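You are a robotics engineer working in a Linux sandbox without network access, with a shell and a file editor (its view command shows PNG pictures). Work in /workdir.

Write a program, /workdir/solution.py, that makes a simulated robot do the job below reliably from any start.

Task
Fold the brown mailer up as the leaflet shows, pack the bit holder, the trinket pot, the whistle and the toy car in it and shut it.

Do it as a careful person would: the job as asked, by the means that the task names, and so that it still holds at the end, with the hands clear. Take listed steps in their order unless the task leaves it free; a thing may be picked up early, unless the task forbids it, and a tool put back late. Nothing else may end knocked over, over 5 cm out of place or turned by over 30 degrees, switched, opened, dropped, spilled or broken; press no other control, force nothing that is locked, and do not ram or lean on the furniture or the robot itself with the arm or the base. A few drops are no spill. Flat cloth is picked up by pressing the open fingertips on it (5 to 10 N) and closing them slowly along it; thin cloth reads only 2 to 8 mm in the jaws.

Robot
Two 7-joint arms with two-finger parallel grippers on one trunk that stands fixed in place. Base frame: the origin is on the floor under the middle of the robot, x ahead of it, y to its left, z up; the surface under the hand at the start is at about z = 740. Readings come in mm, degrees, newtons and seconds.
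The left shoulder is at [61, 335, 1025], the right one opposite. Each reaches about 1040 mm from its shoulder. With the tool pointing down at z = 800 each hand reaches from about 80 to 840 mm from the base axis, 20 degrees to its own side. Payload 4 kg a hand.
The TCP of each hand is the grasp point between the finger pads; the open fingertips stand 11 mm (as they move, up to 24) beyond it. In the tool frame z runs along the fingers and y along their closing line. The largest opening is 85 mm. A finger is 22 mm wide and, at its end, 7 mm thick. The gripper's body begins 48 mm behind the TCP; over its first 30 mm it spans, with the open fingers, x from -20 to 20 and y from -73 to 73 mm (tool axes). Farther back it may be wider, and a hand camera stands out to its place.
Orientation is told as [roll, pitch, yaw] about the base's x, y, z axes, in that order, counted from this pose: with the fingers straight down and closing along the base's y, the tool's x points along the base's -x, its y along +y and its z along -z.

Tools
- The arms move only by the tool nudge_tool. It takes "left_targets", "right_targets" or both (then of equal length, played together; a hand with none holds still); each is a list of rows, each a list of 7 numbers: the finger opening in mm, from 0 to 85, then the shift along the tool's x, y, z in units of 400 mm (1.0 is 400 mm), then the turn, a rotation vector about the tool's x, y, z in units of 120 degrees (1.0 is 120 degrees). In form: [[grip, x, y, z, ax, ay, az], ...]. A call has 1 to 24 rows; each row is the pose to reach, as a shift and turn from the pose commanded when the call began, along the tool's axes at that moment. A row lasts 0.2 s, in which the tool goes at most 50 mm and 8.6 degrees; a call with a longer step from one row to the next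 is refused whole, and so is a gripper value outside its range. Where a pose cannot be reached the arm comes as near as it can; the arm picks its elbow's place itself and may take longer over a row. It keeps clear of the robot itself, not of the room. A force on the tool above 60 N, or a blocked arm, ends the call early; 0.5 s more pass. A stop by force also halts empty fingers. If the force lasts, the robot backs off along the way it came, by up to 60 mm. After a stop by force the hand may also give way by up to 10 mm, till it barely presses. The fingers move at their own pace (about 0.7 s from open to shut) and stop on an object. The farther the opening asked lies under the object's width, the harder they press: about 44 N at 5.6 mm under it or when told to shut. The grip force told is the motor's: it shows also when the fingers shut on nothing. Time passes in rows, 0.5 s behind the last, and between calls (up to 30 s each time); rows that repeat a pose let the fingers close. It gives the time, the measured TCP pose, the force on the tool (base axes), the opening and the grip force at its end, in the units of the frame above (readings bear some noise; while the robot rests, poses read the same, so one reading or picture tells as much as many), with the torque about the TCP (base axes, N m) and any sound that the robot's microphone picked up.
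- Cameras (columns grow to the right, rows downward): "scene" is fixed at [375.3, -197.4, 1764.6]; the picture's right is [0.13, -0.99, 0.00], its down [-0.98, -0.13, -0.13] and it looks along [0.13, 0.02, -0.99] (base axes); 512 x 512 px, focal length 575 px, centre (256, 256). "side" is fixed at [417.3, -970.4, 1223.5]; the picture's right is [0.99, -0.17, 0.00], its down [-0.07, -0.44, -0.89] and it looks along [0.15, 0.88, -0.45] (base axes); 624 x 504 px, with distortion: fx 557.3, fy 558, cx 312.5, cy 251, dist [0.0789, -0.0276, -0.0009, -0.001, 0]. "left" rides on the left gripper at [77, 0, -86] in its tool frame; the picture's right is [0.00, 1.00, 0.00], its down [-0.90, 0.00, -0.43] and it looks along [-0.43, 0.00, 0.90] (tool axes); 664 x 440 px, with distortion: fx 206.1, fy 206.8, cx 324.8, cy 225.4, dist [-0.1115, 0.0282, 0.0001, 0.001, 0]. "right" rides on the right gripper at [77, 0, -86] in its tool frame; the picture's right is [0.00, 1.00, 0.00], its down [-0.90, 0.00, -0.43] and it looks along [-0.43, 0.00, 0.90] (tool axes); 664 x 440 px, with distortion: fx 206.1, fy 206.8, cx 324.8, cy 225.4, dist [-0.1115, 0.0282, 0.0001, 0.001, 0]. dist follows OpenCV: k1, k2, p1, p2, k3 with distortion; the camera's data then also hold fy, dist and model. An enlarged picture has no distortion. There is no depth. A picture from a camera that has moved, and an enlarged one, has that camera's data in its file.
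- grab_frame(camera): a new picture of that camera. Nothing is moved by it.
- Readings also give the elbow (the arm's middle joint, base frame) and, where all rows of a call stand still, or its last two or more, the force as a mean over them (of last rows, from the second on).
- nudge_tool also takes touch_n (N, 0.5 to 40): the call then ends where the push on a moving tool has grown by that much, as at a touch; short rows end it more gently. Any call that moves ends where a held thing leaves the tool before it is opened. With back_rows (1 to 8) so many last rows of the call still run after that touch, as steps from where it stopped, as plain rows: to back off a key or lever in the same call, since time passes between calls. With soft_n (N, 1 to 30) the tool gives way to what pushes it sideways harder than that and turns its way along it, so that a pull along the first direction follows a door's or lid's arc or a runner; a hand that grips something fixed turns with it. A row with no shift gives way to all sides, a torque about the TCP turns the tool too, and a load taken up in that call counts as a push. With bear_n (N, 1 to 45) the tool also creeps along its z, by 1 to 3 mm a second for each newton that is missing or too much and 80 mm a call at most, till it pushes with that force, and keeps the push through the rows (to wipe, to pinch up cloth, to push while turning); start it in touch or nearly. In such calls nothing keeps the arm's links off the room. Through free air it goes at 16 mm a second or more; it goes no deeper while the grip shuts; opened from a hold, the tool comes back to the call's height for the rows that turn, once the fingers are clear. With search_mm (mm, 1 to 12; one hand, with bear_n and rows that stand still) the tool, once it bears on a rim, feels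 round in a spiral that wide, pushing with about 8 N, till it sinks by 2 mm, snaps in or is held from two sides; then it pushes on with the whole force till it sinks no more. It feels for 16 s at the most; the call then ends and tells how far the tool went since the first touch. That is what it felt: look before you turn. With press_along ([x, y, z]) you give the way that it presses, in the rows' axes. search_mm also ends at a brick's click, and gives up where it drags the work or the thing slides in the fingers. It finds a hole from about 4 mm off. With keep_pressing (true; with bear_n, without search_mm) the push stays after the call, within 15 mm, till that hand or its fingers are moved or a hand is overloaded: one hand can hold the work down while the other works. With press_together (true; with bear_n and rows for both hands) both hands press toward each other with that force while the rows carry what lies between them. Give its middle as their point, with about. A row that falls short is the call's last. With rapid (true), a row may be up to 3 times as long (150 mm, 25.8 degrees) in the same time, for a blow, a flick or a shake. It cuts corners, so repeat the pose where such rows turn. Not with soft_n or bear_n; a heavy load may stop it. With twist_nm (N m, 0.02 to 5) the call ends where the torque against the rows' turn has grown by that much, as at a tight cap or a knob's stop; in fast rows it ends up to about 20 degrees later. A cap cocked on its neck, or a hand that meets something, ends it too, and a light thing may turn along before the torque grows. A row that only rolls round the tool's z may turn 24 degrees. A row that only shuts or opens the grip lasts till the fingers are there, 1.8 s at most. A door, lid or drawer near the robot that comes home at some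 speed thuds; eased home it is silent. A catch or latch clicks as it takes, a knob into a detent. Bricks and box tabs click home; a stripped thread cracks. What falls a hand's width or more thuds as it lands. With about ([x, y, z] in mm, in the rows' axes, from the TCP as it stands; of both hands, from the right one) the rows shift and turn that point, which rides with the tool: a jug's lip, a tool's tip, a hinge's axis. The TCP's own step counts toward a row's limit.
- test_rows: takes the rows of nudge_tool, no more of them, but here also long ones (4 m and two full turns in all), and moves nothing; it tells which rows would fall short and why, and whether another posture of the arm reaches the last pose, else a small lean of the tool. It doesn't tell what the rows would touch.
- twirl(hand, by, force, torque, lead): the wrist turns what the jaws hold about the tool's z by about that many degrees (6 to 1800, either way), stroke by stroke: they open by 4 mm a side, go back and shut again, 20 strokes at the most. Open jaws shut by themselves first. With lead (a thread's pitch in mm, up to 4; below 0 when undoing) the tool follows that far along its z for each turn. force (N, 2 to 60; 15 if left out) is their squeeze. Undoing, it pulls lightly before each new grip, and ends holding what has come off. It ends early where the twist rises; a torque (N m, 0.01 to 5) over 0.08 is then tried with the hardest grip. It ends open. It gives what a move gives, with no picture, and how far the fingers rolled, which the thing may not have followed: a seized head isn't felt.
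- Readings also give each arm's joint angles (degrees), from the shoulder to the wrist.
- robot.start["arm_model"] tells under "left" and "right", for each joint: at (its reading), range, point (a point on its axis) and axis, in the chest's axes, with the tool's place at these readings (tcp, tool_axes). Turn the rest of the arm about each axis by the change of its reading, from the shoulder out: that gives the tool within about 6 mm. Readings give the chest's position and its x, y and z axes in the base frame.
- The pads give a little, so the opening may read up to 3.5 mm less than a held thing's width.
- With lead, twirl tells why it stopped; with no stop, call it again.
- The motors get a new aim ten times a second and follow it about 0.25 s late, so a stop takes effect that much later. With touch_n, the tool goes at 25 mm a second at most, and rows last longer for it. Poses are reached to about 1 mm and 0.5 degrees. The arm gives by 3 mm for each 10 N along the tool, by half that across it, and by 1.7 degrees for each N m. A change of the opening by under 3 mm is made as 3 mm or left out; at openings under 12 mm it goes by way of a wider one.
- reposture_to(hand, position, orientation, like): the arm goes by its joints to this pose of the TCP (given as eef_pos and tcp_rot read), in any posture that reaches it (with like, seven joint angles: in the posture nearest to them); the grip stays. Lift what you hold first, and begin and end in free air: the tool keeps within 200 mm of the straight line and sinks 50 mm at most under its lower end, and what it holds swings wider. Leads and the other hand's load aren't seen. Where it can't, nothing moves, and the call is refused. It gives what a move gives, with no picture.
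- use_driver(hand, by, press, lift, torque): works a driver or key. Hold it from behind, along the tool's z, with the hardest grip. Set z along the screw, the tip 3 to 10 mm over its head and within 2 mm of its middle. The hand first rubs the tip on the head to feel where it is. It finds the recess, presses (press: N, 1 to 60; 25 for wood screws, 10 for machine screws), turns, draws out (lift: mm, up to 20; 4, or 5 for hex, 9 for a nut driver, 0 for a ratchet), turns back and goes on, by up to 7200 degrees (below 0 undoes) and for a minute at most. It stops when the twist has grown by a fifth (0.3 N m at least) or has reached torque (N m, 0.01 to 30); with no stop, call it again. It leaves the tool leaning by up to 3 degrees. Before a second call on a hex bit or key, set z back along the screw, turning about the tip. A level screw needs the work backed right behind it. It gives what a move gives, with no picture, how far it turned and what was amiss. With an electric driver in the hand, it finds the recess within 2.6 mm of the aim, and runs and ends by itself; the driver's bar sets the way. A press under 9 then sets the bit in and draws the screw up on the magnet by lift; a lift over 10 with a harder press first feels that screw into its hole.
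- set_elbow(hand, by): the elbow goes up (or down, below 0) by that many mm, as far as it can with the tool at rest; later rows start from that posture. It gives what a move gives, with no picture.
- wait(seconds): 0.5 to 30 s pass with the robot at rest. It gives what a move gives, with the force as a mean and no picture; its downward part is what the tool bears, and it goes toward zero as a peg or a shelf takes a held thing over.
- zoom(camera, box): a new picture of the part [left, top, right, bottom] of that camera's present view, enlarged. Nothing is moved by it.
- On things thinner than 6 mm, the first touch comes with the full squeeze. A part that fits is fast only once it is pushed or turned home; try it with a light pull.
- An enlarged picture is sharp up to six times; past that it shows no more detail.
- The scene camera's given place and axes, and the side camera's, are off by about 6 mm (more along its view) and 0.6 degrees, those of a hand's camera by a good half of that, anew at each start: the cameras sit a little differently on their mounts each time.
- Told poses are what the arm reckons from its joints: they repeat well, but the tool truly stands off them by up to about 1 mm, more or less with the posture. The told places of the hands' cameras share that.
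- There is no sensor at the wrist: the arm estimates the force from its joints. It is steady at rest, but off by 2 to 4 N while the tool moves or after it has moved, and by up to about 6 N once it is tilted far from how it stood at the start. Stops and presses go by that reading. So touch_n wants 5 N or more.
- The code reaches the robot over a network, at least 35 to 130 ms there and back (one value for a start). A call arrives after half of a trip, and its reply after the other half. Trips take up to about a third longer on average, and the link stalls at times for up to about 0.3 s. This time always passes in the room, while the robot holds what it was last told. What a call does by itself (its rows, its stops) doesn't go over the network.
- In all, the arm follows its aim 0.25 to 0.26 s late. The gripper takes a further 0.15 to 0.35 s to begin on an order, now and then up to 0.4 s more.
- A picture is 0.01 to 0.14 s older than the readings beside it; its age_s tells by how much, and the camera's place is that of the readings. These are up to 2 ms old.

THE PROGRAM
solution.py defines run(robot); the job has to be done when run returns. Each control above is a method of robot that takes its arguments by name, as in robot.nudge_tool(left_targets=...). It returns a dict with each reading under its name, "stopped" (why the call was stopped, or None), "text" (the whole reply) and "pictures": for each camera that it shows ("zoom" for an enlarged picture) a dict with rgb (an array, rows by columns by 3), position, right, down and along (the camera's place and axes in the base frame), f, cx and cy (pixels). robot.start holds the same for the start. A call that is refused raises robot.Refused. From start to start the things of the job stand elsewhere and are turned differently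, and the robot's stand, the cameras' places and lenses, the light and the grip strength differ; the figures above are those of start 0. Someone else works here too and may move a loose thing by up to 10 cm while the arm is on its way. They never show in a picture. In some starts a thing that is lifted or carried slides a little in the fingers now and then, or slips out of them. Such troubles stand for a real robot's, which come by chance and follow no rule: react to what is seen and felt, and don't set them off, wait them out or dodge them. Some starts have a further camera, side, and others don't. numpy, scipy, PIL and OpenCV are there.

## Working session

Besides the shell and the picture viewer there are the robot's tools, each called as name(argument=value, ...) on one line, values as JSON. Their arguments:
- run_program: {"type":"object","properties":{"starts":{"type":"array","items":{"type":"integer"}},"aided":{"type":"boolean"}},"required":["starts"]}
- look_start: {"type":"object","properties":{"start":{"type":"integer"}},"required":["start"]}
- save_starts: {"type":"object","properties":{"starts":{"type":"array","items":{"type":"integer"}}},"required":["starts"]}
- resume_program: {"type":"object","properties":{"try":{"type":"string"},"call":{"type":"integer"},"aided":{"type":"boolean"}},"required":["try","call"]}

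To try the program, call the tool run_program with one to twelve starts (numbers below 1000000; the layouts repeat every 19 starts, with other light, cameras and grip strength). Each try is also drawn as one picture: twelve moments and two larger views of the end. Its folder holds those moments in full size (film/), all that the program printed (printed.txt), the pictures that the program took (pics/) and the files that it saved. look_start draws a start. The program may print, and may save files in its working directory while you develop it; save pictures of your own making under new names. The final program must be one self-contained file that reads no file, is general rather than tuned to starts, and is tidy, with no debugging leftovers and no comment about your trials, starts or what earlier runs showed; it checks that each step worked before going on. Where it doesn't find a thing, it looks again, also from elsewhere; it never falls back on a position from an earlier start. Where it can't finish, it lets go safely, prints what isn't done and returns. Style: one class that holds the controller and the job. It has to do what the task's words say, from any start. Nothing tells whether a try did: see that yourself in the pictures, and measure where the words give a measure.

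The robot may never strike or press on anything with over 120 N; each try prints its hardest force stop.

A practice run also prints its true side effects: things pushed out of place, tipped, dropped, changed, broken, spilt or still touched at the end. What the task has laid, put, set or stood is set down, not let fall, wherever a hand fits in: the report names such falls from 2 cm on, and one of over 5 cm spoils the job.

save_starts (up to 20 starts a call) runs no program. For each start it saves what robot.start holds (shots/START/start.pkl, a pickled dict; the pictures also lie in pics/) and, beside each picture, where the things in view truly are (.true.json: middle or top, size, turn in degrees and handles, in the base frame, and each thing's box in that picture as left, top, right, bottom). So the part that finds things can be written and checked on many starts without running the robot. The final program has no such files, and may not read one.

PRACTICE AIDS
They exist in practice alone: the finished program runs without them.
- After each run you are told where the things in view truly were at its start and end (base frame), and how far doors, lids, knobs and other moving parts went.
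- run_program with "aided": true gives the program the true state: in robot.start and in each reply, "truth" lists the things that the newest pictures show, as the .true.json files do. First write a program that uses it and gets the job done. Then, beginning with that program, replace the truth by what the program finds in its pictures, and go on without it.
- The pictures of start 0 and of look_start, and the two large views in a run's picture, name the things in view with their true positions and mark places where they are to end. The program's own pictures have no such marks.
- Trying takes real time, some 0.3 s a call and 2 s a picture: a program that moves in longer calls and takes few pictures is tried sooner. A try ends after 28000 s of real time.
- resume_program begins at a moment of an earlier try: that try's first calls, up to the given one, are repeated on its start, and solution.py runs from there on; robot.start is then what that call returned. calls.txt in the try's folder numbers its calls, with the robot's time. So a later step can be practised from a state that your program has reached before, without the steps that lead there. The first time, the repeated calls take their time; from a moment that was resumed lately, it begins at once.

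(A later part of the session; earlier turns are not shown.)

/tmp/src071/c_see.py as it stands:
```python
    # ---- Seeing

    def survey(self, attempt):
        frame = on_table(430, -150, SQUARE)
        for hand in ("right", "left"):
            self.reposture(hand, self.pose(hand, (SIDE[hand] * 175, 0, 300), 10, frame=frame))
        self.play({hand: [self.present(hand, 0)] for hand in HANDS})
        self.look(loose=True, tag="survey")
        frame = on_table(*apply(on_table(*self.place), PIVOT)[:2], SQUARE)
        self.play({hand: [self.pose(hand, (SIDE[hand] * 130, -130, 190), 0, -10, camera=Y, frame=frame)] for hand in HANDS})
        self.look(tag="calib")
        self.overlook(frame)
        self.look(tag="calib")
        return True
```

```bash
cd /workdir; wc -l src/*; cat src/build.sh; cat src/a_head.py
```

```text
  236 src/a_head.py
  148 src/b_arm.py
    7 src/build.sh
  121 src/c_see.py
  460 src/d_job.py
   84 src/z_dev.py
 1056 total
#!/bin/bash
# build.sh CLASS [file with MAIN]   |   build.sh final
cd /workdir/src
if [ "$1" = final ]; then cat a_head.py b_arm.py c_see.py d_job.py > ../solution.py; exit; fi
cat a_head.py b_arm.py c_see.py d_job.py z_dev.py > ../solution.py
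echo "CLASS=$1" >> ../solution.py
if [ -n "$2" ]; then cat $2 >> ../solution.py; else echo "def MAIN(s): s.work()" >> ../solution.py; fi
"""Fold the brown mailer as the leaflet shows, pack the four things in it and shut it.

Places on the mailer are given in its own frame: the origin lies on the table under the middle of
its base, x runs along the base to the right, y toward the lid and z up. Millimetres and degrees.
"""
import cv2
import numpy as np
from scipy import ndimage, optimize
from scipy.spatial.transform import Rotation

HANDS = ("left", "right")
SIDE = {"left": -1, "right": 1}
OTHER = {"left": "right", "right": "left"}
X, Y, Z = np.eye(3)
TOOL_DOWN = np.diag([-1.0, 1.0, -1.0])
POSTURE = {"left": [80, 40, 60, 100, -55, 55, 90], "right": [-5, 38, -20, 100, 10, 50, 80]}
SIDE_GIVE = 0.5  # mm by which an arm gives sideways for each newton

TABLE = 740.0
CARD = 2.8
SQUARE = -90.0  # the mailer's yaw with its lid away from the robot
HALF_DEPTH, WALL, LID = 61.4, 58.0, 119.6
RIM = WALL + CARD / 2
PIVOT = (0, 58, 0)  # middle of the smallest circle round the flat blank

THINGS = {  # place in the mailer (x, y) and the direction in which the fingers close there
    "trinket pot": (0, 30, 0),
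    "whistle": (0, -22, 0),
    "toy car": (50, -1, 90),
    "bit holder": (-49, -1, 90),
}


# ---- Geometry

def sin(degrees):
    return np.sin(np.radians(degrees))


def cos(degrees):
    return np.cos(np.radians(degrees))


def wrap(degrees, period=360):
    return (degrees + period / 2) % period - period / 2


def turn(axis, degrees):
    x, y, z = axis
    cross = np.array([[0, -z, y], [z, 0, -x], [-y, x, 0]])
    return np.eye(3) + sin(degrees) * cross + (1 - cos(degrees)) * cross @ cross


def rigid(rotation, shift):
    matrix = np.eye(4)
    matrix[:3, :3], matrix[:3, 3] = rotation, shift
    return matrix


def apply(matrix, points):
    return np.asarray(points, float) @ matrix[:3, :3].T + matrix[:3, 3]


def on_table(x, y, yaw):
    return rigid(turn(Z, yaw), (x, y, TABLE))


def inside(outline, points, margin=0):
    """Which points lie within a convex outline, at least that far from its sides."""
    corners = np.asarray(outline, float) @ (1, 1j)
    sides = np.roll(corners, -1) - corners
    sense = np.sign(np.sum(corners.conj() * sides).imag)
    offsets = (points[:, :2] @ (1, 1j))[:, None] - corners
    return np.all(sense * (offsets * sides.conj() / abs(sides)).imag > margin, axis=1)


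def finger_reach(opening):
    """How far the fingertips stand beyond the TCP."""
    return np.sqrt(57.15 ** 2 - (opening / 2 - 5.9) ** 2) - 32.85


# ---- The mailer's shape

def blank():
    """The panels of the flat blank: parent, a point of the crease, the way out from it, outline."""
    def mirrored(*half):
        return [*half, *[(-x, y) for x, y in half[::-1]]]

    panels = {
        "base": (None, (0, 0), (0, 0), mirrored((97.5, -61.4), (97.5, 61.4))),
        "front": ("base", (0, -61.4), (0, -1), mirrored((95, -61.4), (95, -119.4))),
        "back": ("base", (0, 61.4), (0, 1), mirrored((95, 61.4), (95, 119.4))),
        "lid": ("back", (0, 119.4), (0, 1), mirrored((87.5, 119.4), (87.5, 239))),
        "tuck": ("lid", (0, 239), (0, 1), mirrored((82, 239), (82, 271), (78, 282), (71, 288), (62, 290))),
    }
    ear = [(95, 64.5), (152, 64.5), (152, 101.5), (128, 114.5), (95, 117)]
    wing = [(87.5, 122), (97.5, 124), (111.5, 135), (124.5, 152), (135.5, 171), (135.5, 214), (87.5, 232)]
    for hand, s in SIDE.items():
        for name, parent, x, outline in (
                ("wing", "lid", 87.5, wing),
                ("back ear", "back", 95, ear),
                ("front ear", "front", 95, [(u, -v) for u, v in ear]),
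                ("outer", "base", 98.3, [(98.3, -62.5), (156.2, -62.5), (156.2, 62.5), (98.3, 62.5)]),
                ("top", hand + " outer", 156.2, [(156.2, -58), (163.1, -58), (163.1, 58), (156.2, 58)]),
                ("inner", hand + " top", 163.1, [(163.1, -58), (218.5, -56), (218.5, 56), (163.1, 58)])):
            panels[f"{hand} {name}"] = (parent, (s * x, 0), (s, 0), [(s * u, v) for u, v in outline])
    return panels


def edge_marks(panels):
    """Points along all cuts, creases and slots of the flat blank: panel number, place and direction."""
    lines = []
    for number, (parent, _, _, outline) in enumerate(panels.values()):
        corners = outline + outline[:1] * (parent is None)
        lines += [(number, start, end, 4) for start, end in zip(corners, corners[1:])]
    for x in (-91.6, 91.6):
        for y in (-32.45, 32.45):
            corners = [(x + 2.3 * u, y + 13.15 * v) for u, v in ((-1, -1), (-1, 1), (1, 1), (1, -1), (-1, -1))]
            lines += [(0, start, end, 1.5) for start, end in zip(corners, corners[1:])]
    marks = []
    for number, start, end, pitch in lines:
        way = np.subtract(end, start)
        count = int(np.ceil(np.hypot(*way) / pitch))
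        marks += [(number, (*(start + way * (k + 0.5) / count), CARD / 2), (*way / np.hypot(*way), 0))
                  for k in range(count)]
    return [np.array(column) for column in zip(*marks)]


def locked_angles(hand):
    """The angles of a side whose tabs are in their slots."""
    return {f"{hand} {name}": angle for name, angle in
            (("outer", 89.5), ("top", 83), ("inner", 96), ("front ear", 89.5), ("back ear", 89.5))}


PANELS = blank()
MARK_PANEL, MARK_PLACE, MARK_WAY = edge_marks(PANELS)


def fold(angles, frame=np.eye(4)):
    """Where each panel of the flat blank goes when its creases stand at these angles."""
    moves = {}
    for name, (parent, point, out, _) in PANELS.items():
        crease = np.array([*point, CARD / 2])
        rotation = turn((out[1], -out[0], 0), angles.get(name, 0))
        moves[name] = moves.get(parent, frame) @ rigid(rotation, crease - rotation @ crease)
    return moves


def moved_by(name, creases):
    """Whether the panel moves when one of these creases is folded."""
    return name is not None and (name in creases or moved_by(PANELS[name][0], creases))


def folded_marks(moves):
    """The places and directions of the edge marks with the panels moved like that."""
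    matrices = np.array(list(moves.values()))[MARK_PANEL]
    places, ways = (np.einsum("nij,nj->ni", matrices[:, :3, :3], flat) for flat in (MARK_PLACE, MARK_WAY))
    return places + matrices[:, :3, 3], ways


def screens_of(moves):
    return [(moves[name], panel[3]) for name, panel in PANELS.items()]


# ---- Pictures. A view is a picture with its camera's data; a pixel is the number column + i * row.

def project(view, points):
    x, y, depth = np.moveaxis((points - view["position"]) @ view["axes"], -1, 0)
    return view["centre"] + view["f"] * (x + 1j * y) / np.maximum(depth, 1e-3)


def in_picture(view, pixels, border=4):
    rows, columns = view["rgb"].shape[:2]
    return (abs(pixels.real - columns / 2) < columns / 2 - border) & (abs(pixels.imag - rows / 2) < rows / 2 - border)


def unhidden(view, points, screens):
    """Which points the camera sees past flat convex screens, each given as (frame, outline)."""
    seen = np.ones(len(points), bool)
    distance = np.linalg.norm(points - view["position"], axis=1)
    for frame, outline in screens:
        eye, local = (apply(np.linalg.inv(frame), where) - CARD / 2 * Z for where in (view["position"], points))
        part = eye[2] / (eye[2] - local[:, 2] + 1e-9)
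        crossing = (part > 0) & ((1 - part) * distance > 2)
        seen[crossing] &= ~inside(outline, eye + part[crossing, None] * (local[crossing] - eye), -0.5)
    return seen


def blur(image, sigma):
    if np.iscomplexobj(image):
        return blur(image.real.copy(), sigma) + 1j * blur(image.imag.copy(), sigma)
    return cv2.GaussianBlur(image, None, sigma)


def edge_field(rgb, scale):
    """How clear an edge runs through each pixel (the size) and twice its direction (the angle)."""
    image = blur(np.log(rgb.astype(np.float32) + 12), 0.7)
    slope = cv2.Sobel(image, -1, 0, 1) - 1j * cv2.Sobel(image, -1, 1, 0)
    power = blur(np.sum(abs(slope) ** 2, axis=2), 3 * scale)
    return blur(np.sum(slope ** 2, axis=2), scale) / (power + NOISE * np.percentile(power[rgb.any(axis=2)], 25))


def agreement(view, field, points, ways):
    """For each point, how well the picture shows an edge there that runs the given way."""
    pixels = project(view, points)
    way = project(view, points + ways) - pixels
    edge = ndimage.map_coordinates(field, [pixels.imag, pixels.real], order=1)
    return (edge * (way.conj() / (abs(way) + 0.05)) ** 2).real


def from_above(view, middle, reach, pitch, height):
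    """The picture redrawn as a map of the level plane at that height; columns run along x, rows along y."""
    steps = np.arange(-reach, reach + pitch / 2, pitch)
    x, y = np.meshgrid(middle[0] + steps, middle[1] + steps)
    pixels = project(view, np.dstack([x, y, np.full_like(x, TABLE + height)])).astype(np.complex64)
    source = blur(view["rgb"], max(0.3, 0.4 * pitch * view["scale"]))
    return cv2.remap(source, pixels.real.copy(), pixels.imag.copy(), cv2.INTER_LINEAR), in_picture(view, pixels)

NOISE = 3
BASE = 0.15


class MailerPacker:
    """The controller of both arms and the job that it does."""

    def __init__(self, robot):
        self.robot = robot
        self.readings = robot.start
        self.aim = {hand: self.tool(hand) for hand in HANDS}
        self.grip = {hand: 85.0 for hand in HANDS}
        self.carrying = False
        self.clicks = 0
        self.mount = {hand: np.zeros(6) for hand in HANDS}
        self.place = np.array([0.0, 0.0, SQUARE])
        self.angles = dict.fromkeys(PANELS, 0.0)
        self.tray = self.tray_side = self.leaflet = None
```

```bash
cd /workdir; cat src/b_arm.py; cat src/c_see.py
```

```text
    # ---- Moving the arms. A pose is (TCP position, tool rotation, opening), in the base frame.

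    def call(self, control, **arguments):
        reply = getattr(self.robot, control)(**arguments)
        if "left_eef_pos" in reply:
            self.readings = reply
        self.clicks += sum(line.count("click") for line in reply["text"].splitlines() if line.startswith("heard"))
        return reply

    def tool(self, hand):
        rotation = Rotation.from_euler("xyz", self.readings[hand + "_tcp_rot"], degrees=True).as_matrix()
        return np.array(self.readings[hand + "_eef_pos"], float), rotation @ TOOL_DOWN

    def force(self, hand):
        return np.array(self.readings[hand + "_contact_force"], float)

    def fingertip(self, hand):
        """The middle of the fingertips in the mailer's frame."""
        position, rotation = self.tool(hand)
        reach = finger_reach(np.clip(self.readings[hand + "_width"], 0, 85))
        return apply(np.linalg.inv(on_table(*self.place)), position + reach * rotation[:, 2])

    def pointing(self, at, along, camera, opening=0, edge=(0, 0), frame=None):
        """The pose with the fingertips' middle (or the point `edge` beside it) at `at`."""
        frame = on_table(*self.place) if frame is None else frame
        x = camera - along * (camera @ along)
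        x = x / np.linalg.norm(x)
        rotation = frame[:3, :3] @ np.column_stack([x, np.cross(along, x), along])
        return apply(frame, at) - rotation @ [*edge, finger_reach(opening)], rotation, opening

    def pose(self, hand, at, lean=0, back=0, camera=None, **how):
        """Fingers down; the hand leans to its own side and toward the lid, its camera on the inside."""
        out = SIDE[hand] * X
        along = turn(X, -back) @ (-out * sin(lean) - Z * cos(lean))
        return self.pointing(at, along, -out if camera is None else camera, **how)

    def behind(self, hand, at, face, gap=0, **how):
        """The pose in which the shut fingertips stand `gap` off a panel whose outer normal is `face`."""
        rotation = on_table(*self.place)[:3, :3].T @ self.pose(hand, at, **how)[1]
        thickness = np.abs(face @ rotation[:, :2]) @ [11, 7]
        return self.pose(hand, at + face * (CARD / 2 + thickness + gap), **how)

    def shifted(self, pose, by):
        return pose[0] + on_table(*self.place)[:3, :3] @ by, *pose[1:]

    def present(self, hand, opening=None):
        return *self.aim[hand], self.grip[hand] if opening is None else opening

    def rows(self, paths, step, swing):
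        """Cut the hands' paths into rows of equal count that are short enough."""
        rows = {hand: [] for hand in paths}
        last = {hand: self.aim[hand] for hand in paths}
        for index in range(max(map(len, paths.values()))):
            goal = {hand: path[min(index, len(path) - 1)] for hand, path in paths.items()}
            shift = {hand: goal[hand][0] - last[hand][0] for hand in paths}
            twist = {hand: Rotation.from_matrix(last[hand][1].T @ goal[hand][1]) for hand in paths}
            need = max(max(np.linalg.norm(shift[hand]) / step, np.degrees(twist[hand].magnitude()) / swing)
                       for hand in paths)
            count = max(1, int(np.ceil(need - 1e-6)))
            for hand in paths:
                for part in np.arange(1, count + 1) / count:
                    rotation = Rotation.from_rotvec(twist[hand].as_rotvec() * part).as_matrix()
                    rows[hand].append((last[hand][0] + shift[hand] * part, last[hand][1] @ rotation, goal[hand][2]))
            last = goal
        return rows

    def play(self, paths, step=45, swing=8, dwell=0, **options):
        """Move the hands through their poses together. Returns False where a touch ended the move."""
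        paths = {hand: list(path) for hand, path in paths.items()}
        paths = {hand: path + path[-1:] * dwell for hand, path in paths.items()}
        for _ in range(12):
            rows = self.rows(paths, step, swing)
            total = len(next(iter(rows.values())))
            count = int(np.ceil(total / np.ceil(total / 24)))
            targets = {}
            for hand in rows:
                position, rotation = self.aim[hand]
                targets[hand + "_targets"] = [
                    [float(opening), *(rotation.T @ (p - position) / 400).tolist(),
                     *(Rotation.from_matrix(rotation.T @ r).as_rotvec(degrees=True) / 120).tolist()]
                    for p, r, opening in rows[hand][:count]]
            reply = self.call("nudge_tool", **targets, **options)
            stop = reply["stopped"]
            short = any(words in reply["text"] for words in ("out of reach", "short by", "would meet"))
            for hand in rows:
                position, rotation, self.grip[hand] = rows[hand][count - 1]
                self.aim[hand] = self.tool(hand) if stop or short or "bear_n" in options else (position, rotation)
            if short:
                raise RuntimeError("a pose is out of reach")
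            if stop and "left the tool" in stop and not self.carrying:
                count = int(stop.partition("row ")[2].split()[0].strip(":,.;")) - 1 if "row " in stop else 0
            elif stop and "touch_n" in options and "left the tool" not in stop:
                return False
            elif stop:
                raise RuntimeError(stop)
            if count >= total:
                return True
            paths = {hand: path[count:] for hand, path in rows.items()}
        raise RuntimeError("the move is stopped again and again")

    def move(self, hand, *poses, **how):
        return self.play({hand: poses}, **how)

    def approach(self, hand, *poses, **how):
        """Move through free air and take the pose that is reached as the new zero of the aim."""
        self.move(hand, *poses, **how)
        self.aim[hand] = self.tool(hand)

    def rise(self, hand, height):
        self.approach(hand, self.shifted(self.present(hand), height * Z))

    def press(self, paths, force, **how):
        """Follow the paths while bearing straight down."""
        down = self.aim[next(iter(paths))][1].T @ -Z
        self.play(paths, bear_n=force, press_along=down.tolist(), **how)

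    def reposture(self, hand, pose):
        """Go to a pose in free air, with the elbow in its working place."""
        orientation = Rotation.from_matrix(pose[1] @ TOOL_DOWN).as_euler("xyz", degrees=True)
        self.call("reposture_to", hand=hand, position=pose[0].tolist(), orientation=orientation.tolist(),
                  like=POSTURE[hand])
        self.aim[hand] = self.tool(hand)

    def beside(self, hand, **how):
        """The waiting pose beside the mailer, from which the hand's camera sees it."""
        return self.pose(hand, (SIDE[hand] * 200, -15, 165), 20, **how)

    def tuck_elbow(self):
        """Keep the left elbow on the inside, away from whatever stands at that end of the table."""
        if self.readings["left_joint angles"][2] < POSTURE["left"][2] - 18:
            self.reposture("left", self.present("left"))

    def retire(self, *hands):
        """Lift the hands clear and take them to their waiting poses."""
        for hand in hands:
            if np.linalg.norm(self.aim[hand][0] - self.beside(hand)[0]) < 15:
                continue
            if self.fingertip(hand)[2] < 115:
                self.rise(hand, 145 - self.fingertip(hand)[2])
            if self.aim[hand][1][:, 0] @ self.beside(hand)[1][:, 0] < -0.5:
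                self.move(hand, self.beside(hand, camera=Y))
            self.approach(hand, self.beside(hand))
            if hand == "left":
                self.tuck_elbow()

    def pause(self, seconds):
        self.call("wait", seconds=seconds)


    # ---- Seeing the mailer

    def view_of(self, picture, hand=None):
        """Prepare a picture for measuring."""
        view = {"rgb": picture["rgb"], "f": picture["f"], "centre": picture["cx"] - 0.5 + 1j * (picture["cy"] - 0.5),
                "hand": hand, "screens": [], "told": (np.array(picture["position"], float), np.column_stack(
                    [picture["right"], picture["down"], picture["along"]]))}
        self.remount(view)
        view["scale"] = view["f"] / (view["position"][2] - TABLE - 15)
        view["sharp"] = edge_field(view["rgb"], max(1.0, 0.9 * view["scale"]))
        view["soft"] = blur(view["sharp"], 1.8 * view["scale"]) * 2
        for holder in HANDS:
            position, rotation = self.tool(holder)
            opening = np.clip(self.readings[holder + "_width"], 0, 85)
            tip, wide = finger_reach(opening) + 3, opening / 2 + 12
            outline = [(wide, tip), (max(wide + 20, 68), -55), (50, -200)]
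            outline += [(-y, z) for y, z in outline[::-1]]
            view["screens"] += [(rigid(rotation[:, [1, 2, 0]], position + x * rotation[:, 0]), outline) for x in (-16, 14)]
        return view

    def remount(self, view):
        """Correct a hand camera's told place by what is known of how it sits on its mount."""
        position, axes = view["told"]
        error = self.mount.get(view["hand"], np.zeros(6))
        view["position"] = position + axes @ error[:3]
        view["axes"] = axes @ Rotation.from_rotvec(error[3:] / 300).as_matrix()

    def seen_marks(self, view, moves):
        places = folded_marks(moves)[0]
        return in_picture(view, project(view, places)) & unhidden(view, places, screens_of(moves) + view["screens"])

    def evidence(self, views, angles, field="soft"):
        """How strongly the views speak for the mailer with these angles, and the number of marks in sight."""
        moves = fold(angles, on_table(*self.place))
        places, ways = folded_marks(moves)
        marks = [(view, self.seen_marks(view, moves)) for view in views]
        scores = np.concatenate([agreement(view, view[field], places[seen], ways[seen]) for view, seen in marks])
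        return np.sum(scores - BASE), len(scores)

    def search(self, views, reach, swing, unsure=()):
        """The best of all places and yaws round the present ones, by the level edges on the table and at the rim."""
        places, ways = folded_marks(fold(self.angles))
        known = (abs(ways[:, 2]) < 0.1) & ~np.array([moved_by(name, unsure) for name in PANELS])[MARK_PANEL]
        moves = fold(self.angles, on_table(*self.place))
        known &= np.any([unhidden(view, folded_marks(moves)[0], screens_of(moves)) for view in views], axis=0)
        half = 3 * int(np.max(np.hypot(*(places[known & (places[:, 2] < 65)] - PIVOT)[:, :2].T)) / 3 + 2)
        middle, reach = apply(on_table(*self.place), PIVOT)[:2], 3 * (reach // 3)
        yaws = self.place[2] + np.arange(-swing, swing + 1, 1.5)
        votes = 0
        for height in (CARD / 2, RIM):
            marks = known & (abs(places[:, 2] - height) < 4)
            if not marks.any():
                continue
            field = 0
            for view in views:
                image, shown = from_above(view, middle, reach + half, 1.5, height)
                field = field + edge_field(image, 1) * ndimage.binary_erosion(shown, iterations=4)
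            field = blur(field, 1.3)[::2, ::2]
            field = np.dstack([field.real, field.imag]).astype(np.float32)
            matches = []
            for yaw in yaws:
                pattern = np.zeros((2 * half // 3 + 1,) * 2 + (2,), np.float32)
                columns, rows, _ = np.rint(((places[marks] - PIVOT) @ turn(Z, yaw).T + half) / 3).astype(int).T
                way = (ways[marks] @ turn(Z, yaw).T @ (1, 1j, 0)) ** 2
                np.add.at(pattern, (rows, columns), np.column_stack([way.real, way.imag]))
                matches.append(cv2.matchTemplate(field, pattern, cv2.TM_CCORR))
            votes = votes + np.array(matches)
        index, row, column = np.unravel_index(np.argmax(votes), votes.shape)
        middle = middle + 3 * np.array([column, row]) - reach
        return np.array([*middle - turn(Z, yaws[index])[:2] @ PIVOT, wrap(yaws[index])])

    def refine(self, views, creases=(), cameras=False):
        """Lay the model's edges on those of the pictures by small changes of place, angles and camera mounts."""
        for field in ("soft", "sharp"):
            moves = fold(self.angles, on_table(*self.place))
            seen = [self.seen_marks(view, moves) for view in views]
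            place, angles = self.place, dict(self.angles)
            mounts = np.concatenate([self.mount[hand] for hand in HANDS])

            def misfit(change):
                self.place = place + change[:3] * (1, 1, 0.5)
                self.angles = {**angles, **{name: angles[name] + by for name, by in zip(creases, change[3:])}}
                cost = 0.1 * np.sum(change[3:3 + len(creases)] ** 2)
                if cameras:
                    self.mount = dict(zip(HANDS, np.split(mounts + change[-12:], 2)))
                    cost += 0.3 * np.sum((mounts + change[-12:]) ** 2)
                places, ways = folded_marks(fold(self.angles, on_table(*self.place)))
                for view, marks in zip(views, seen):
                    self.remount(view)
                    cost -= agreement(view, view[field], places[marks], ways[marks]).sum()
                return cost / 30

            start = np.zeros(3 + len(creases) + 12 * cameras)
            misfit(optimize.minimize(misfit, start, method="L-BFGS-B", options={"eps": 0.02, "ftol": 1e-5, "maxiter": 60}).x)

    def scan(self, views, angles, name, span):
        """The angles with one crease turned, within the span, to where the views speak for it most."""
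        trials = [{**angles, name: angle} for angle in np.arange(span[0], span[1] + 1, 3.0)]
        return max(trials, key=lambda trial: self.evidence(views, trial)[0] - 0.15 * abs(trial[name] - angles[name]))

    def measure(self, views, folded, reach):
        """Fit the model to the views and tell how well it fits. The folded creases may also have sprung back."""
        before, expected = self.angles, {**self.angles, **folded}
        found = []
        for self.place in (self.place, self.search(views, reach, reach // 4, folded)):
            self.angles = expected
            self.refine(views)
            found.append((self.evidence(views, expected, "sharp")[0], self.place))
        self.place = max(found, key=lambda pair: pair[0])[1]
        outcomes = []
        for angles in (expected, before)[:1 + bool(folded)]:
            for name in [*folded] * 2:
                angles = self.scan(views, angles, name, (angles[name] - 15, angles[name] + 15))
            outcomes.append(angles)
        outcomes += [self.scan(views, outcomes[0], name, sorted((before[name], expected[name]))) for name in folded]
        self.angles = max(outcomes, key=lambda angles: self.evidence(views, angles)[0])
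        loose = ["lid"] if self.locked("left") and self.locked("right") else ["lid", "front", "back"]
        self.refine(views, [name for name in PANELS if name in folded or name in loose and self.angles["back"] > 10])
        total, count = self.evidence(views, self.angles, "sharp")
        return total / max(count, 150)
```

```bash
cd /workdir; cat src/d_job.py
```

```text
    # ---- Holding and moving the mailer

    def hold(self, hand, x, y, lean, back=0, force=30, level=CARD, **how):
        """Press the mailer down at (x, y), keep pressing, and measure where it then lies."""
        height = level + 2 + 11 * sin(lean) + 7 * abs(sin(back))
        self.retire(OTHER[hand])
        for _ in range(4):
            self.approach(hand, self.pose(hand, (x, y, 125), lean, back, **how))
            self.look()
            if np.hypot(*(self.fingertip(hand)[:2] - (x, y))) > 15:
                continue
            self.move(hand, self.pose(hand, (x, y, max(height + 20, 80)), lean, back, **how))
            self.move(hand, self.pose(hand, (x, y, height), lean, back, **how), step=20)
            self.press({hand: [self.present(hand)]}, force, dwell=4, keep_pressing=True)
            if force > 20:  # the arm bends sideways under the push; take that strain off the card
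                position, *rest = self.present(hand)
                eased = position + SIDE_GIVE * self.force(hand) * (1, 1, 0)
                self.press({hand: [(eased, *rest)]}, force, step=4, dwell=2, keep_pressing=True)
            self.look()
            if np.linalg.norm(self.fingertip(hand) - (x, y, height)) < 15:
                return
            self.rise(hand, 125 - self.fingertip(hand)[2])
        raise RuntimeError("the mailer cannot be held down")

    def spot(self, to_tray, to_leaflet, farthest):
        """A place for the mailer with that much room toward the tray and the leaflet, within the arms' reach."""
        y = self.tray_side - to_tray
        return np.array([min(self.leaflet - to_leaflet, farthest + y / 4), y])

    def packing_spot(self):
        """A place near enough for the left hand to reach straight down into the mailer."""
        y = max(self.place[1], min(self.tray_side - 160, -110))
        return np.array([min(self.place[0], 620 + 0.8 * y), y])

    def square_up(self):
        """Turn and slide the flat blank with both hands till it lies square in the free room."""
        goal = apply(on_table(*self.spot(250, 312, 465), SQUARE), PIVOT)[:2]
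        for _ in range(12):
            way = goal - apply(on_table(*self.place), PIVOT)[:2]
            swing = wrap(SQUARE - self.place[2])
            if abs(swing) < 3 and np.linalg.norm(way) < 9:
                return
            self.stroke(way, np.clip(1.15 * swing, -40, 40) if np.linalg.norm(way) < 30 or abs(swing) < 25 else 0)
        raise RuntimeError("the blank cannot be laid square")

    def stroke(self, way, swing):
        """Press on two flaps at opposite ends of the blank and carry it along and round."""
        middle, yaw = apply(on_table(*self.place), PIVOT)[:2], self.place[2]
        ends = [((-190, 0), (190, 0)), ((0, -90), (0, 262)), ((-120, -88), (112, 190)), ((120, -88), (-112, 190))]
        ends += [pair[::-1] for pair in ends]
        ends = max(ends, key=lambda pair: turn(Z, yaw + swing / 2)[1, :2] @ np.subtract(*pair))

        def place(part):
            return np.array([*middle + way * part - turn(Z, yaw + swing * part)[:2] @ PIVOT, yaw + swing * part])

        def both(height, *parts):
            paths = {hand: [] for hand in HANDS}
            for hand, end in zip(HANDS, ends):
                back = np.clip((420 - apply(on_table(*place(0.5)), (*end, 0))[0]) / 8, -10, 15)
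                for part in parts:
                    x, y, _ = apply(on_table(*place(part)), (*end, 0))
                    frame = on_table(x, y, SQUARE + swing * (part - 0.5))
                    paths[hand].append(self.pose(hand, (0, 0, height), 10, back, frame=frame))
            return paths

        self.play(both(130, 0))
        self.aim = {hand: self.tool(hand) for hand in HANDS}
        self.look()
        if np.linalg.norm(self.place[:2] - place(0)[:2]) > 10:
            return
        self.play(both(9, 0), step=30)
        self.press(both(9, 0), 12, dwell=4)
        height = np.mean([self.fingertip(hand)[2] for hand in HANDS])
        self.press(both(height, *np.linspace(0, 1, 7)[1:]), 12, step=10, swing=2.8)
        self.play(both(60, 1))
        self.place = place(1)
        self.overlook(on_table(*middle + way, SQUARE))
        self.look(loose=True)

    def overlook(self, frame):
        """Take both hands to their waiting poses beside a place."""
        self.play({hand: [self.beside(hand, frame=frame)] for hand in HANDS})
        self.aim = {hand: self.tool(hand) for hand in HANDS}
        self.tuck_elbow()

    def slide_to(self, hand, goal):
        """Drag the mailer by its base."""
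        for _ in range(3):
            way = goal - self.place[:2]
            if np.linalg.norm(way) < 15:
                return
            self.hold(hand, SIDE[hand] * 15, -10, 10, force=10)
            way = goal - self.place[:2]
            position, rotation = self.tool(hand)
            self.press({hand: [(position + [*way * (1 + 4 / np.linalg.norm(way)), 0], rotation, 0)]}, 10, step=8)
            self.place[:2] = goal
            self.rise(hand, 120)
            self.retire(OTHER[hand])
            self.look(loose=True)
        raise RuntimeError("the mailer cannot be slid into place")

    # ---- Folding

    def pry(self, hand, crease, out, length, bite, **how):
        """Push a fingertip into the cut edge of a flat panel and lift the edge by friction; it rests at about 30 degrees."""
        def at(distance, height):
            return self.behind(hand, np.array([*crease, height]) + out * distance, out, -CARD / 2, **how)

        self.approach(hand, at(length + 6, 110))
        for deep in bite + np.array([0, 2, 4, 2, 6]):
            self.approach(hand, at(length + 6, 50), at(length + 6, 8))
            self.move(hand, at(length + 6, -2.5), at(length - 2, -2), at(length - deep, -1), at(length - deep, -0.3), step=5)
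            self.move(hand, *[at(length * cos(a) - deep * cos(a / 1.5), (length - 6) * sin(a)) for a in range(7, 43, 7)])
            if self.force(hand) @ on_table(*self.place)[:3, :3] @ out > 4.5:
                self.move(hand, *[at((length - 9.5) * cos(a), (length - 6.5) * sin(a)) for a in (48, 56, 64)])
                self.move(hand, at(0.62 * length, 0.78 * length), at(length + 8, 0.7 * length))
                return
            self.move(hand, at(length + 20, 50), at(length + 20, 130))
            self.look()
        raise RuntimeError("an edge of the blank cannot be lifted")

    def push_over(self, hand, crease, out, length, start, end, lean=0, **how):
        """Get behind a lifted panel with the back of the fingers and turn it from one angle to another."""
        poses = []
        for angle in np.linspace(start, end, int(abs(end - start) / 9) + 2):
            radius = length if angle < 90 else length - 13
            distance = radius * cos(angle) + CARD / 2 * sin(angle)
            height = radius * sin(angle) + CARD / 2 * (1 - cos(angle)) - 13 * (angle < 90)
            at = np.array([*crease, max(height, 2)]) + out * distance
            poses.append(self.behind(hand, at, out, -CARD / 2, lean=np.interp(angle, [50, 120], [0, lean]), **how))
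        self.move(hand, *poses)

    def lift_wing(self, attempt):
        """Raise the right wing off the table, as a handle for the lid."""
        self.hold("left", -20, 175, 30, opening=40)
        crease, length = (86, 205), 49
        self.pry("right", crease, X, length, 9 + attempt, lean=-2, camera=Y)
        self.move("right", *[self.pose("right", (x, 205, z), camera=Y) for x, z in ((150, 33), (148, 6))])
        self.push_over("right", crease, X, length, 22, 66, camera=Y)
        self.push_over("right", crease, X, length, 66, 25, camera=Y)
        self.move("right", self.shifted(self.present("right"), (15, 0, 70)))
        self.retire("right", "left")
        self.look(folded={"right wing": 35})
        return self.angles["right wing"] > 22

    def fold_back_wall(self, attempt):
        """Take the lid by its wing and swing it over, which folds the back wall."""
        if self.angles["back"] < 10 and self.angles["right wing"] < 22:
            self.repeat("lifting the lid", self.lift_wing)
        self.hold("left", -50, -42, 10, -10, force=35)

        def grasp(back, lid, wing, opening=0, reach=28):
            panel = fold({"back": back, "lid": lid, "right wing": wing})["right wing"]
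            return self.pointing((86 + reach, 203, CARD / 2), -turn(Z, 15) @ X, Y, opening,
                                 (0, 0), on_table(*self.place) @ panel)

        back, lid, wing = (self.angles[name] for name in ("back", "lid", "right wing"))
        wing, raised = (42, 50) if back < 10 else (wing, wing)
        self.move("right", self.pose("right", (200, 200, 130), 20, camera=Y))
        self.approach("right", grasp(back, lid, raised, 40, 90))
        self.move("right", grasp(back, lid, wing, 40, 65), grasp(back, lid, wing, 40, 48), grasp(back, lid, raised, 34))
        self.move("right", grasp(back, lid, raised), dwell=3)
        path = [(10, 0, 48), (20, 0, 42), (30, 0, 35), (45, 0, 25), (60, 0, 15), (75, -2, 8), (90, -7, 0),
                (110, -18, -5), (125, -28, -10), (135, -36, -12), (143, -42, -12), (150, -48, -12)]
        self.move("right", *[grasp(*state) for state in path if state[0] > back], step=20, swing=6)
        self.pause(6)
        self.move("right", grasp(125, -35, -12), grasp(100, -25, -10), grasp(80, -15, 5))
        self.move("right", grasp(80, -15, 5, 40), dwell=2)
        self.move("right", grasp(80, -15, 8, 40, 70))
        self.approach("right", self.pose("right", (220, 70, 165), 45, camera=Y))
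        self.retire("right", "left")
        self.look(folded={"back": 72, "lid": -14, "right wing": 0})
        return self.angles["back"] > 58

    def fold_front_wall(self, attempt):
        self.hold("left", -15, 15, 30, force=38)
        crease = (45, -HALF_DEPTH)
        if self.angles["front"] < 20:
            self.pry("right", (30, -HALF_DEPTH), -Y, WALL, 14 + attempt, back=2)
        else:
            self.move("right", self.pose("right", (45, -HALF_DEPTH - WALL - 15, 110)))
        self.move("right", *[self.pose("right", (45, -HALF_DEPTH - WALL - 15, z)) for z in (40, 8)])
        self.push_over("right", crease, -Y, WALL, 22, 134, lean=25)
        self.pause(6)
        self.push_over("right", crease, -Y, WALL, 134, 60, lean=25)
        self.move("right", self.shifted(self.present("right"), (40, -10, 70)))
        self.retire("right")
        self.look(folded={"front": 75})
        return self.angles["front"] > 58

    def fold_ear(self, hand, wall):
        side, end = SIDE[hand], 1 if wall == "back" else -1
        lean, back = (30, -10) if wall == "back" else (15, 0)
        camera = -0.45 * Y - side * X

        def at(angle, gap=0, height=0):
            tip = np.array([side * (95 + 44 * cos(angle)), end * (68 - 44 * sin(angle)), 36 + height])
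            face = np.array([side * sin(angle), end * cos(angle), 0])
            return self.behind(hand, tip, face, gap, lean=lean, back=back * min(1, angle / 90), camera=camera)

        start = at(0, 12)
        self.approach(hand, self.shifted(start, (side * 55, 0, 100)), self.shifted(start, (side * 30, 0, 20)), start)
        self.move(hand, *map(at, np.linspace(0, 132, 14)))
        self.pause(5)
        self.move(hand, *map(at, np.linspace(132, 60, 7)), at(60, 15), at(60, 50, 70))

    def fold_ears(self, hand):
        self.hold(OTHER[hand], -SIDE[hand] * 30, 0, 25, force=25)
        walls = [wall for wall in ("front", "back") if self.angles[f"{hand} {wall} ear"] < 58]
        for wall in walls:
            self.fold_ear(hand, wall)
        self.retire(hand)
        self.look(folded={f"{hand} {wall} ear": 74 for wall in walls})
        self.retire(OTHER[hand])
        return all(self.angles[f"{hand} {wall} ear"] >= 58 for wall in walls)

    def raise_side(self, hand, attempt):
        """Lift the side flap by its edge, get under it and stand the outer wall up."""
        side = SIDE[hand]
        self.hold(OTHER[hand], -side * 40, 0, 20)

        def at(x, z, lean):
            return self.pose(hand, (side * x, 0, z), lean, edge=(11, 0))

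        self.pry(hand, (side * 156.2, 0), side * X, 62.5, 9 + attempt, lean=-2)
        self.move(hand, at(226, 38, 10), at(222, 18, 30))
        self.move(hand, at(195, 18, 30), at(180, 24, 30), at(170, 36, 30), at(155, 56, 30), step=10)
        self.move(hand, at(135, 72, 25), at(115, 81, 20), at(90, 83, 15), at(70, 78, 10), at(55, 72, 10), step=12)
        self.pause(3)
        self.move(hand, at(90, 92, 10), at(130, 92, 10), at(175, 95, 10), at(195, 130, 10))
        self.retire(hand)
        self.look(folded={hand + " outer": 52, hand + " top": 5, hand + " inner": 31})
        self.retire(OTHER[hand])
        return self.angles[hand + " outer"] > 35

    def hold_walls_upright(self, hand):
        """Press on both ears of a side with open fingers, which draws the front and back walls up."""
        def at(opening, z):
            return self.pose(hand, (SIDE[hand] * 104, 0, z), opening=opening)

        self.retire(OTHER[hand])
        self.approach(hand, at(85, 135))
        self.look()
        self.move(hand, at(85, 69), step=25)
        for opening, z in ((85, 61), (71, 58), (58, 55.5)):
            self.move(hand, at(opening, z), dwell=1)
        for _ in range(3):
            z += 1.2 * (54 - self.fingertip(hand)[2])
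            self.move(hand, at(55, z), dwell=1)
        self.look(folded={"front": 87, "back": 87, hand + " outer": 30})

    def crease_ridge(self, hand):
        """Stand the wall up and press on its top, so that the narrow strip there folds as well."""
        def at(x, z, lean):
            return self.pose(hand, (SIDE[hand] * x, -4, z), lean, -5)

        self.approach(hand, at(215, 130, 20), at(215, 50, 35), dwell=1)
        self.move(hand, at(180, 42, 35), at(155, 44, 35), at(137, 57, 35), at(117, 65, 35), at(99, 68, 35),
                  at(98, 66, 25), at(97, 62, 12), at(96, 57, 8), at(94, 52, 8), at(93, 48, 8), step=12, swing=5)
        self.pause(2)
        self.move(hand, at(95, 62, 8), at(102, 70, 8), at(130, 75, 8), at(170, 80, 8), step=15)

    def roll_in(self, hand):
        """Straddle the wall, draw the inner wall down, pinch both and push the tabs into their slots."""
        def at(x, z, opening):
            return self.pose(hand, (SIDE[hand] * (x + opening / 2), -4, z), 0, -10, camera=Y, opening=opening)

        self.move(hand, at(165, 80, 76), at(150, 77, 76), dwell=1)
        self.move(hand, *[at(x, z, 76) for x, z in ((124, 77), (92, 76), (70, 70), (57, 60), (54, 49))], step=12)
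        self.move(hand, *[at(54.5, 48, opening) for opening in (70, 64, 58, 52, 48)],
                  *[at(x, z, 102 - x) for x, z in ((57, 42), (60, 34), (65, 23), (70, 12))], step=4, dwell=1)
        self.move(hand, *[at(x, 12, 100 - x) for x in range(73, 89, 3)], step=1, dwell=2)
        self.move(hand, at(92.5, 12, 5), dwell=4)
        self.move(hand, at(92.5, -5, 5), step=1.5, dwell=2)
        self.move(hand, at(92.5, 6, 5))
        self.move(hand, at(75, 7, 40), dwell=3)
        self.move(hand, at(62, 15, 66), at(54, 30, 85), dwell=2)
        self.approach(hand, *[at(x, z, 85) for x, z in ((50, 55), (58, 80), (75, 110))], step=20)

    def lock_side(self, hand):
        side, other = SIDE[hand], OTHER[hand]
        if self.locked(other):
            self.hold(other, -side * 94, -4, 8, -5, force=22, level=RIM + 3)
        else:
            self.hold_walls_upright(other)
        self.clicks = 0
        self.crease_ridge(hand)
        self.roll_in(hand)
        self.approach(hand, self.pose(hand, (side * 94, -4, 125), 8, -5))
        self.look(folded={hand + " outer": 90, hand + " top": 82, hand + " inner": 97,
                          hand + " front ear": 90, hand + " back ear": 90})
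        if self.locked(hand):
            self.move(hand, self.pose(hand, (side * 94, -4, 64), 8, -5), step=15)
            self.move(hand, self.pose(hand, (side * 94, -4, 48), 8, -5), step=3, dwell=2)
        self.retire(hand, other)
        self.look()
        return self.locked(hand) and self.clicks > 0

    def locked(self, hand):
        return self.angles[hand + " outer"] > 84 and self.angles[hand + " top"] + self.angles[hand + " inner"] > 170

    def fold_wing(self, hand, attempt):
        """Push the wing far past square, so that it springs back to square."""
        out = SIDE[hand] * X
        self.hold(OTHER[hand], -SIDE[hand] * 10, -5, 20, force=25)
        slope = self.angles["back"] + self.angles["lid"]
        up, inward = turn(X, slope) @ Y, turn(X, slope) @ Z
        hinge = np.array([0, HALF_DEPTH + 4, RIM]) + out * 87.5

        def at(angle, gap=0):
            tip = (hinge + up * np.interp(angle, [0, 130], [32, 48])
                   + np.interp(angle, [90, 140], [30, 36]) * (out * cos(angle) + inward * sin(angle)))
            return self.behind(hand, tip, out * sin(angle) - inward * cos(angle), gap,
                               lean=np.interp(angle, [50, 150], [38, 25]), back=np.interp(angle, [50, 150], [0, -25]))

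        start, end = at(0, 20), 160 + 5 * attempt
        self.approach(hand, self.shifted(start, out * 80 + 40 * Z), self.shifted(start, out * 40 + 10 * Z), start)
        self.move(hand, *map(at, np.linspace(0, end, 17)))
        self.pause(4)
        self.move(hand, *map(at, np.linspace(end, 80, 8)), at(80, 15), at(80, 50))
        self.retire(hand)
        self.look(folded={hand + " wing": 90, "lid": -12})
        self.retire(OTHER[hand])
        return self.angles[hand + " wing"] > 83

    def fold_tuck(self, attempt):
        """Grip the tuck flap from above and lay the lid back under it."""
        self.hold("left", -10, -5, 20, force=25)
        slope = self.angles["back"] + self.angles["lid"] + 2
        tilt = max(0, slope + self.angles["tuck"] - 90)

        def grasp(lid, lean, opening=0, reach=22):
            flap = turn(X, lean) @ Z
            at = np.array([30, HALF_DEPTH + 4, RIM]) + LID * (turn(X, lid) @ Y) + reach * flap
            return self.pointing(at, -flap, -X, opening)

        self.approach("right", self.shifted(grasp(slope, tilt, 70, 100), (150, -40, 0)), grasp(slope, tilt, 70, 100))
        self.move("right", grasp(slope, tilt, 70, 26), step=25)
        self.move("right", grasp(slope, tilt), dwell=3)
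        self.move("right", grasp(60, max(10, tilt)), grasp(40, 22), grasp(28, 32), grasp(18, 40), step=20, swing=5)
        self.pause(4)
        self.move("right", grasp(30, 30), grasp(50, 20), grasp(60, 25), step=20)
        self.move("right", grasp(60, 25, 40), dwell=2)
        self.move("right", grasp(60, 25, 40, 90), self.shifted(grasp(60, 15, 40, 90), (170, -40, 0)))
        self.retire("right")
        self.look(folded={"lid": -32, "tuck": 57})
        self.retire("left")
        return self.angles["tuck"] > 42

    def shut(self, attempt):
        """Swing the lid over, pinch the tuck flap in behind the front wall and press the lid home."""
        self.move("left", self.pose("left", (-200, -30, 160), 10, camera=Y))
        self.hold("left", -100, -10, 25, force=25, level=RIM + 2, camera=-X)
        hinge = np.array([28, HALF_DEPTH, RIM])

        def way(angle):
            return turn(X, angle) @ Y

        def far_finger(at, lean, opening):
            return self.pointing(at - way(lean) * opening / 2, -way(90 + lean), -X, opening)

        def on_lid(angle, reach=95):
            return hinge + reach * way(angle) + CARD / 2 * way(angle - 90)

        def draw(angle, opening=85):
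            return far_finger(on_lid(angle) if angle >= 90 else hinge + LID * way(angle) + [0, CARD / 2, -20], 0, opening)

        def pinch(angle, tuck, lean=20, reach=28):
            near = hinge + LID * way(angle) + reach * way(angle + tuck) + CARD / 2 * way(angle + tuck - 90)
            opening = (on_lid(angle) - near) @ way(angle - 90) / (way(lean) @ way(angle - 90))
            return far_finger(near + opening * way(lean), lean, opening)

        slope = self.angles["back"] + self.angles["lid"]
        above = far_finger(hinge + [0, max(LID * cos(slope) + 27, -10), 190], 0, 85)
        self.approach("right", self.shifted(above, (170, -40, 0)), above)
        self.move("right", self.shifted(above, (LID * sin(slope) - 212) * Z), step=25)
        self.move("right", *[draw(a) for a in (55, 65, 75, 90, 100, 110, 120, 130, 140, 150) if a > slope - 5], step=15)
        self.move("right", draw(150, 60), dwell=3)
        for stage in ([(150, 60, 0), (150, 70, 5), (150, 80, 10)], [(150, 90, 15), (150, 103), (150, 118)],
                      [(155, 118), (159, 116), (163, 112, 20, 25)]):
            self.move("right", *[pinch(*state) for state in stage], step=5, swing=4, dwell=2)
        self.move("right", *[far_finger(on_lid(angle, reach), lean, 52) for angle, reach, lean in
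                             ((164, 82, 15), (165, 85, 8), (167, 88, 0), (177, 88, 0), (184, 88, 0))], step=5, swing=4, dwell=2)
        self.rise("right", 70)
        self.retire("right")
        self.look(folded={"lid": 90, "tuck": 88})
        self.retire("left")
        return self.angles["back"] + self.angles["lid"] > 176

    # ---- Packing

    def pack(self, name):
        thing = self.find_thing(name)
        x, y, closing = THINGS[name]
        frame = on_table(*thing["grip"], SQUARE + wrap(thing["across"] - SQUARE - 90, 180))
        opening, height = thing["width"] + 12, thing["floor"] + 6

        def over_thing(z, opening):
            return self.pose("left", (0, 0, z), opening=opening, frame=frame)

        self.approach("left", over_thing(120, opening))
        self.move("left", over_thing(height + 25, opening))
        self.move("left", over_thing(height, opening), step=8)
        self.move("left", over_thing(height, 0), dwell=4)
        width = self.readings["left_width"]
        self.carrying = True
        self.move("left", over_thing(110, 0), step=30)
        offset = apply(np.linalg.inv(frame), [*thing["middle"], TABLE])
        slot = on_table(*self.place) @ rigid(turn(Z, closing - 90), (x, y, 0))

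        def over_slot(z, opening):
            return self.pose("left", (-offset[0], 0, z), opening=opening, frame=slot)

        self.approach("left", over_slot(110, 0), step=30)
        self.move("left", over_slot(22, 0), step=15)
        self.move("left", over_slot(CARD + 6, 0), step=5, touch_n=8)
        self.carrying = False
        self.move("left", self.present("left", width + 9), dwell=3)
        self.rise("left", 120)
        self.retire("left")
        self.look()
        return True

    # ---- The job

    def repeat(self, what, step, attempts=3):
        """Do a step till its own check says that it has worked."""
        for attempt in range(attempts):
            if step(attempt):
                return
        raise RuntimeError(what + " did not work")

    def steps(self):
        yield "finding the blank", self.survey
        yield "laying it square", lambda _: self.square_up() or True
        yield "the back wall", self.fold_back_wall
        yield "sliding", lambda _: self.slide_to("left", self.spot(262, 215, 555)) or True
        yield "the front wall", self.fold_front_wall
        for hand in ("right", "left"):
            yield f"the {hand} ears", lambda _: self.fold_ears(hand)
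        yield "the left outer wall", lambda attempt: self.raise_side("left", attempt)
        yield "sliding", lambda _: self.slide_to("left", self.spot(215, 215, 555)) or True
        yield "the right outer wall", lambda attempt: self.raise_side("right", attempt)
        for hand in HANDS:
            yield f"the {hand} inner wall", lambda _: self.lock_side(hand)
        yield "sliding", lambda _: self.slide_to("left", self.packing_spot()) or True
        for hand in HANDS:
            yield f"the {hand} wing", lambda attempt: self.fold_wing(hand, attempt)
        yield "the tuck flap", self.fold_tuck
        for name in THINGS:
            yield "packing the " + name, lambda _: self.pack(name)
        yield "shutting the lid", self.shut

    def work(self):
        for what, step in self.steps():
            self.repeat(what, step)


def run(robot):
    MailerPacker(robot).work()
```

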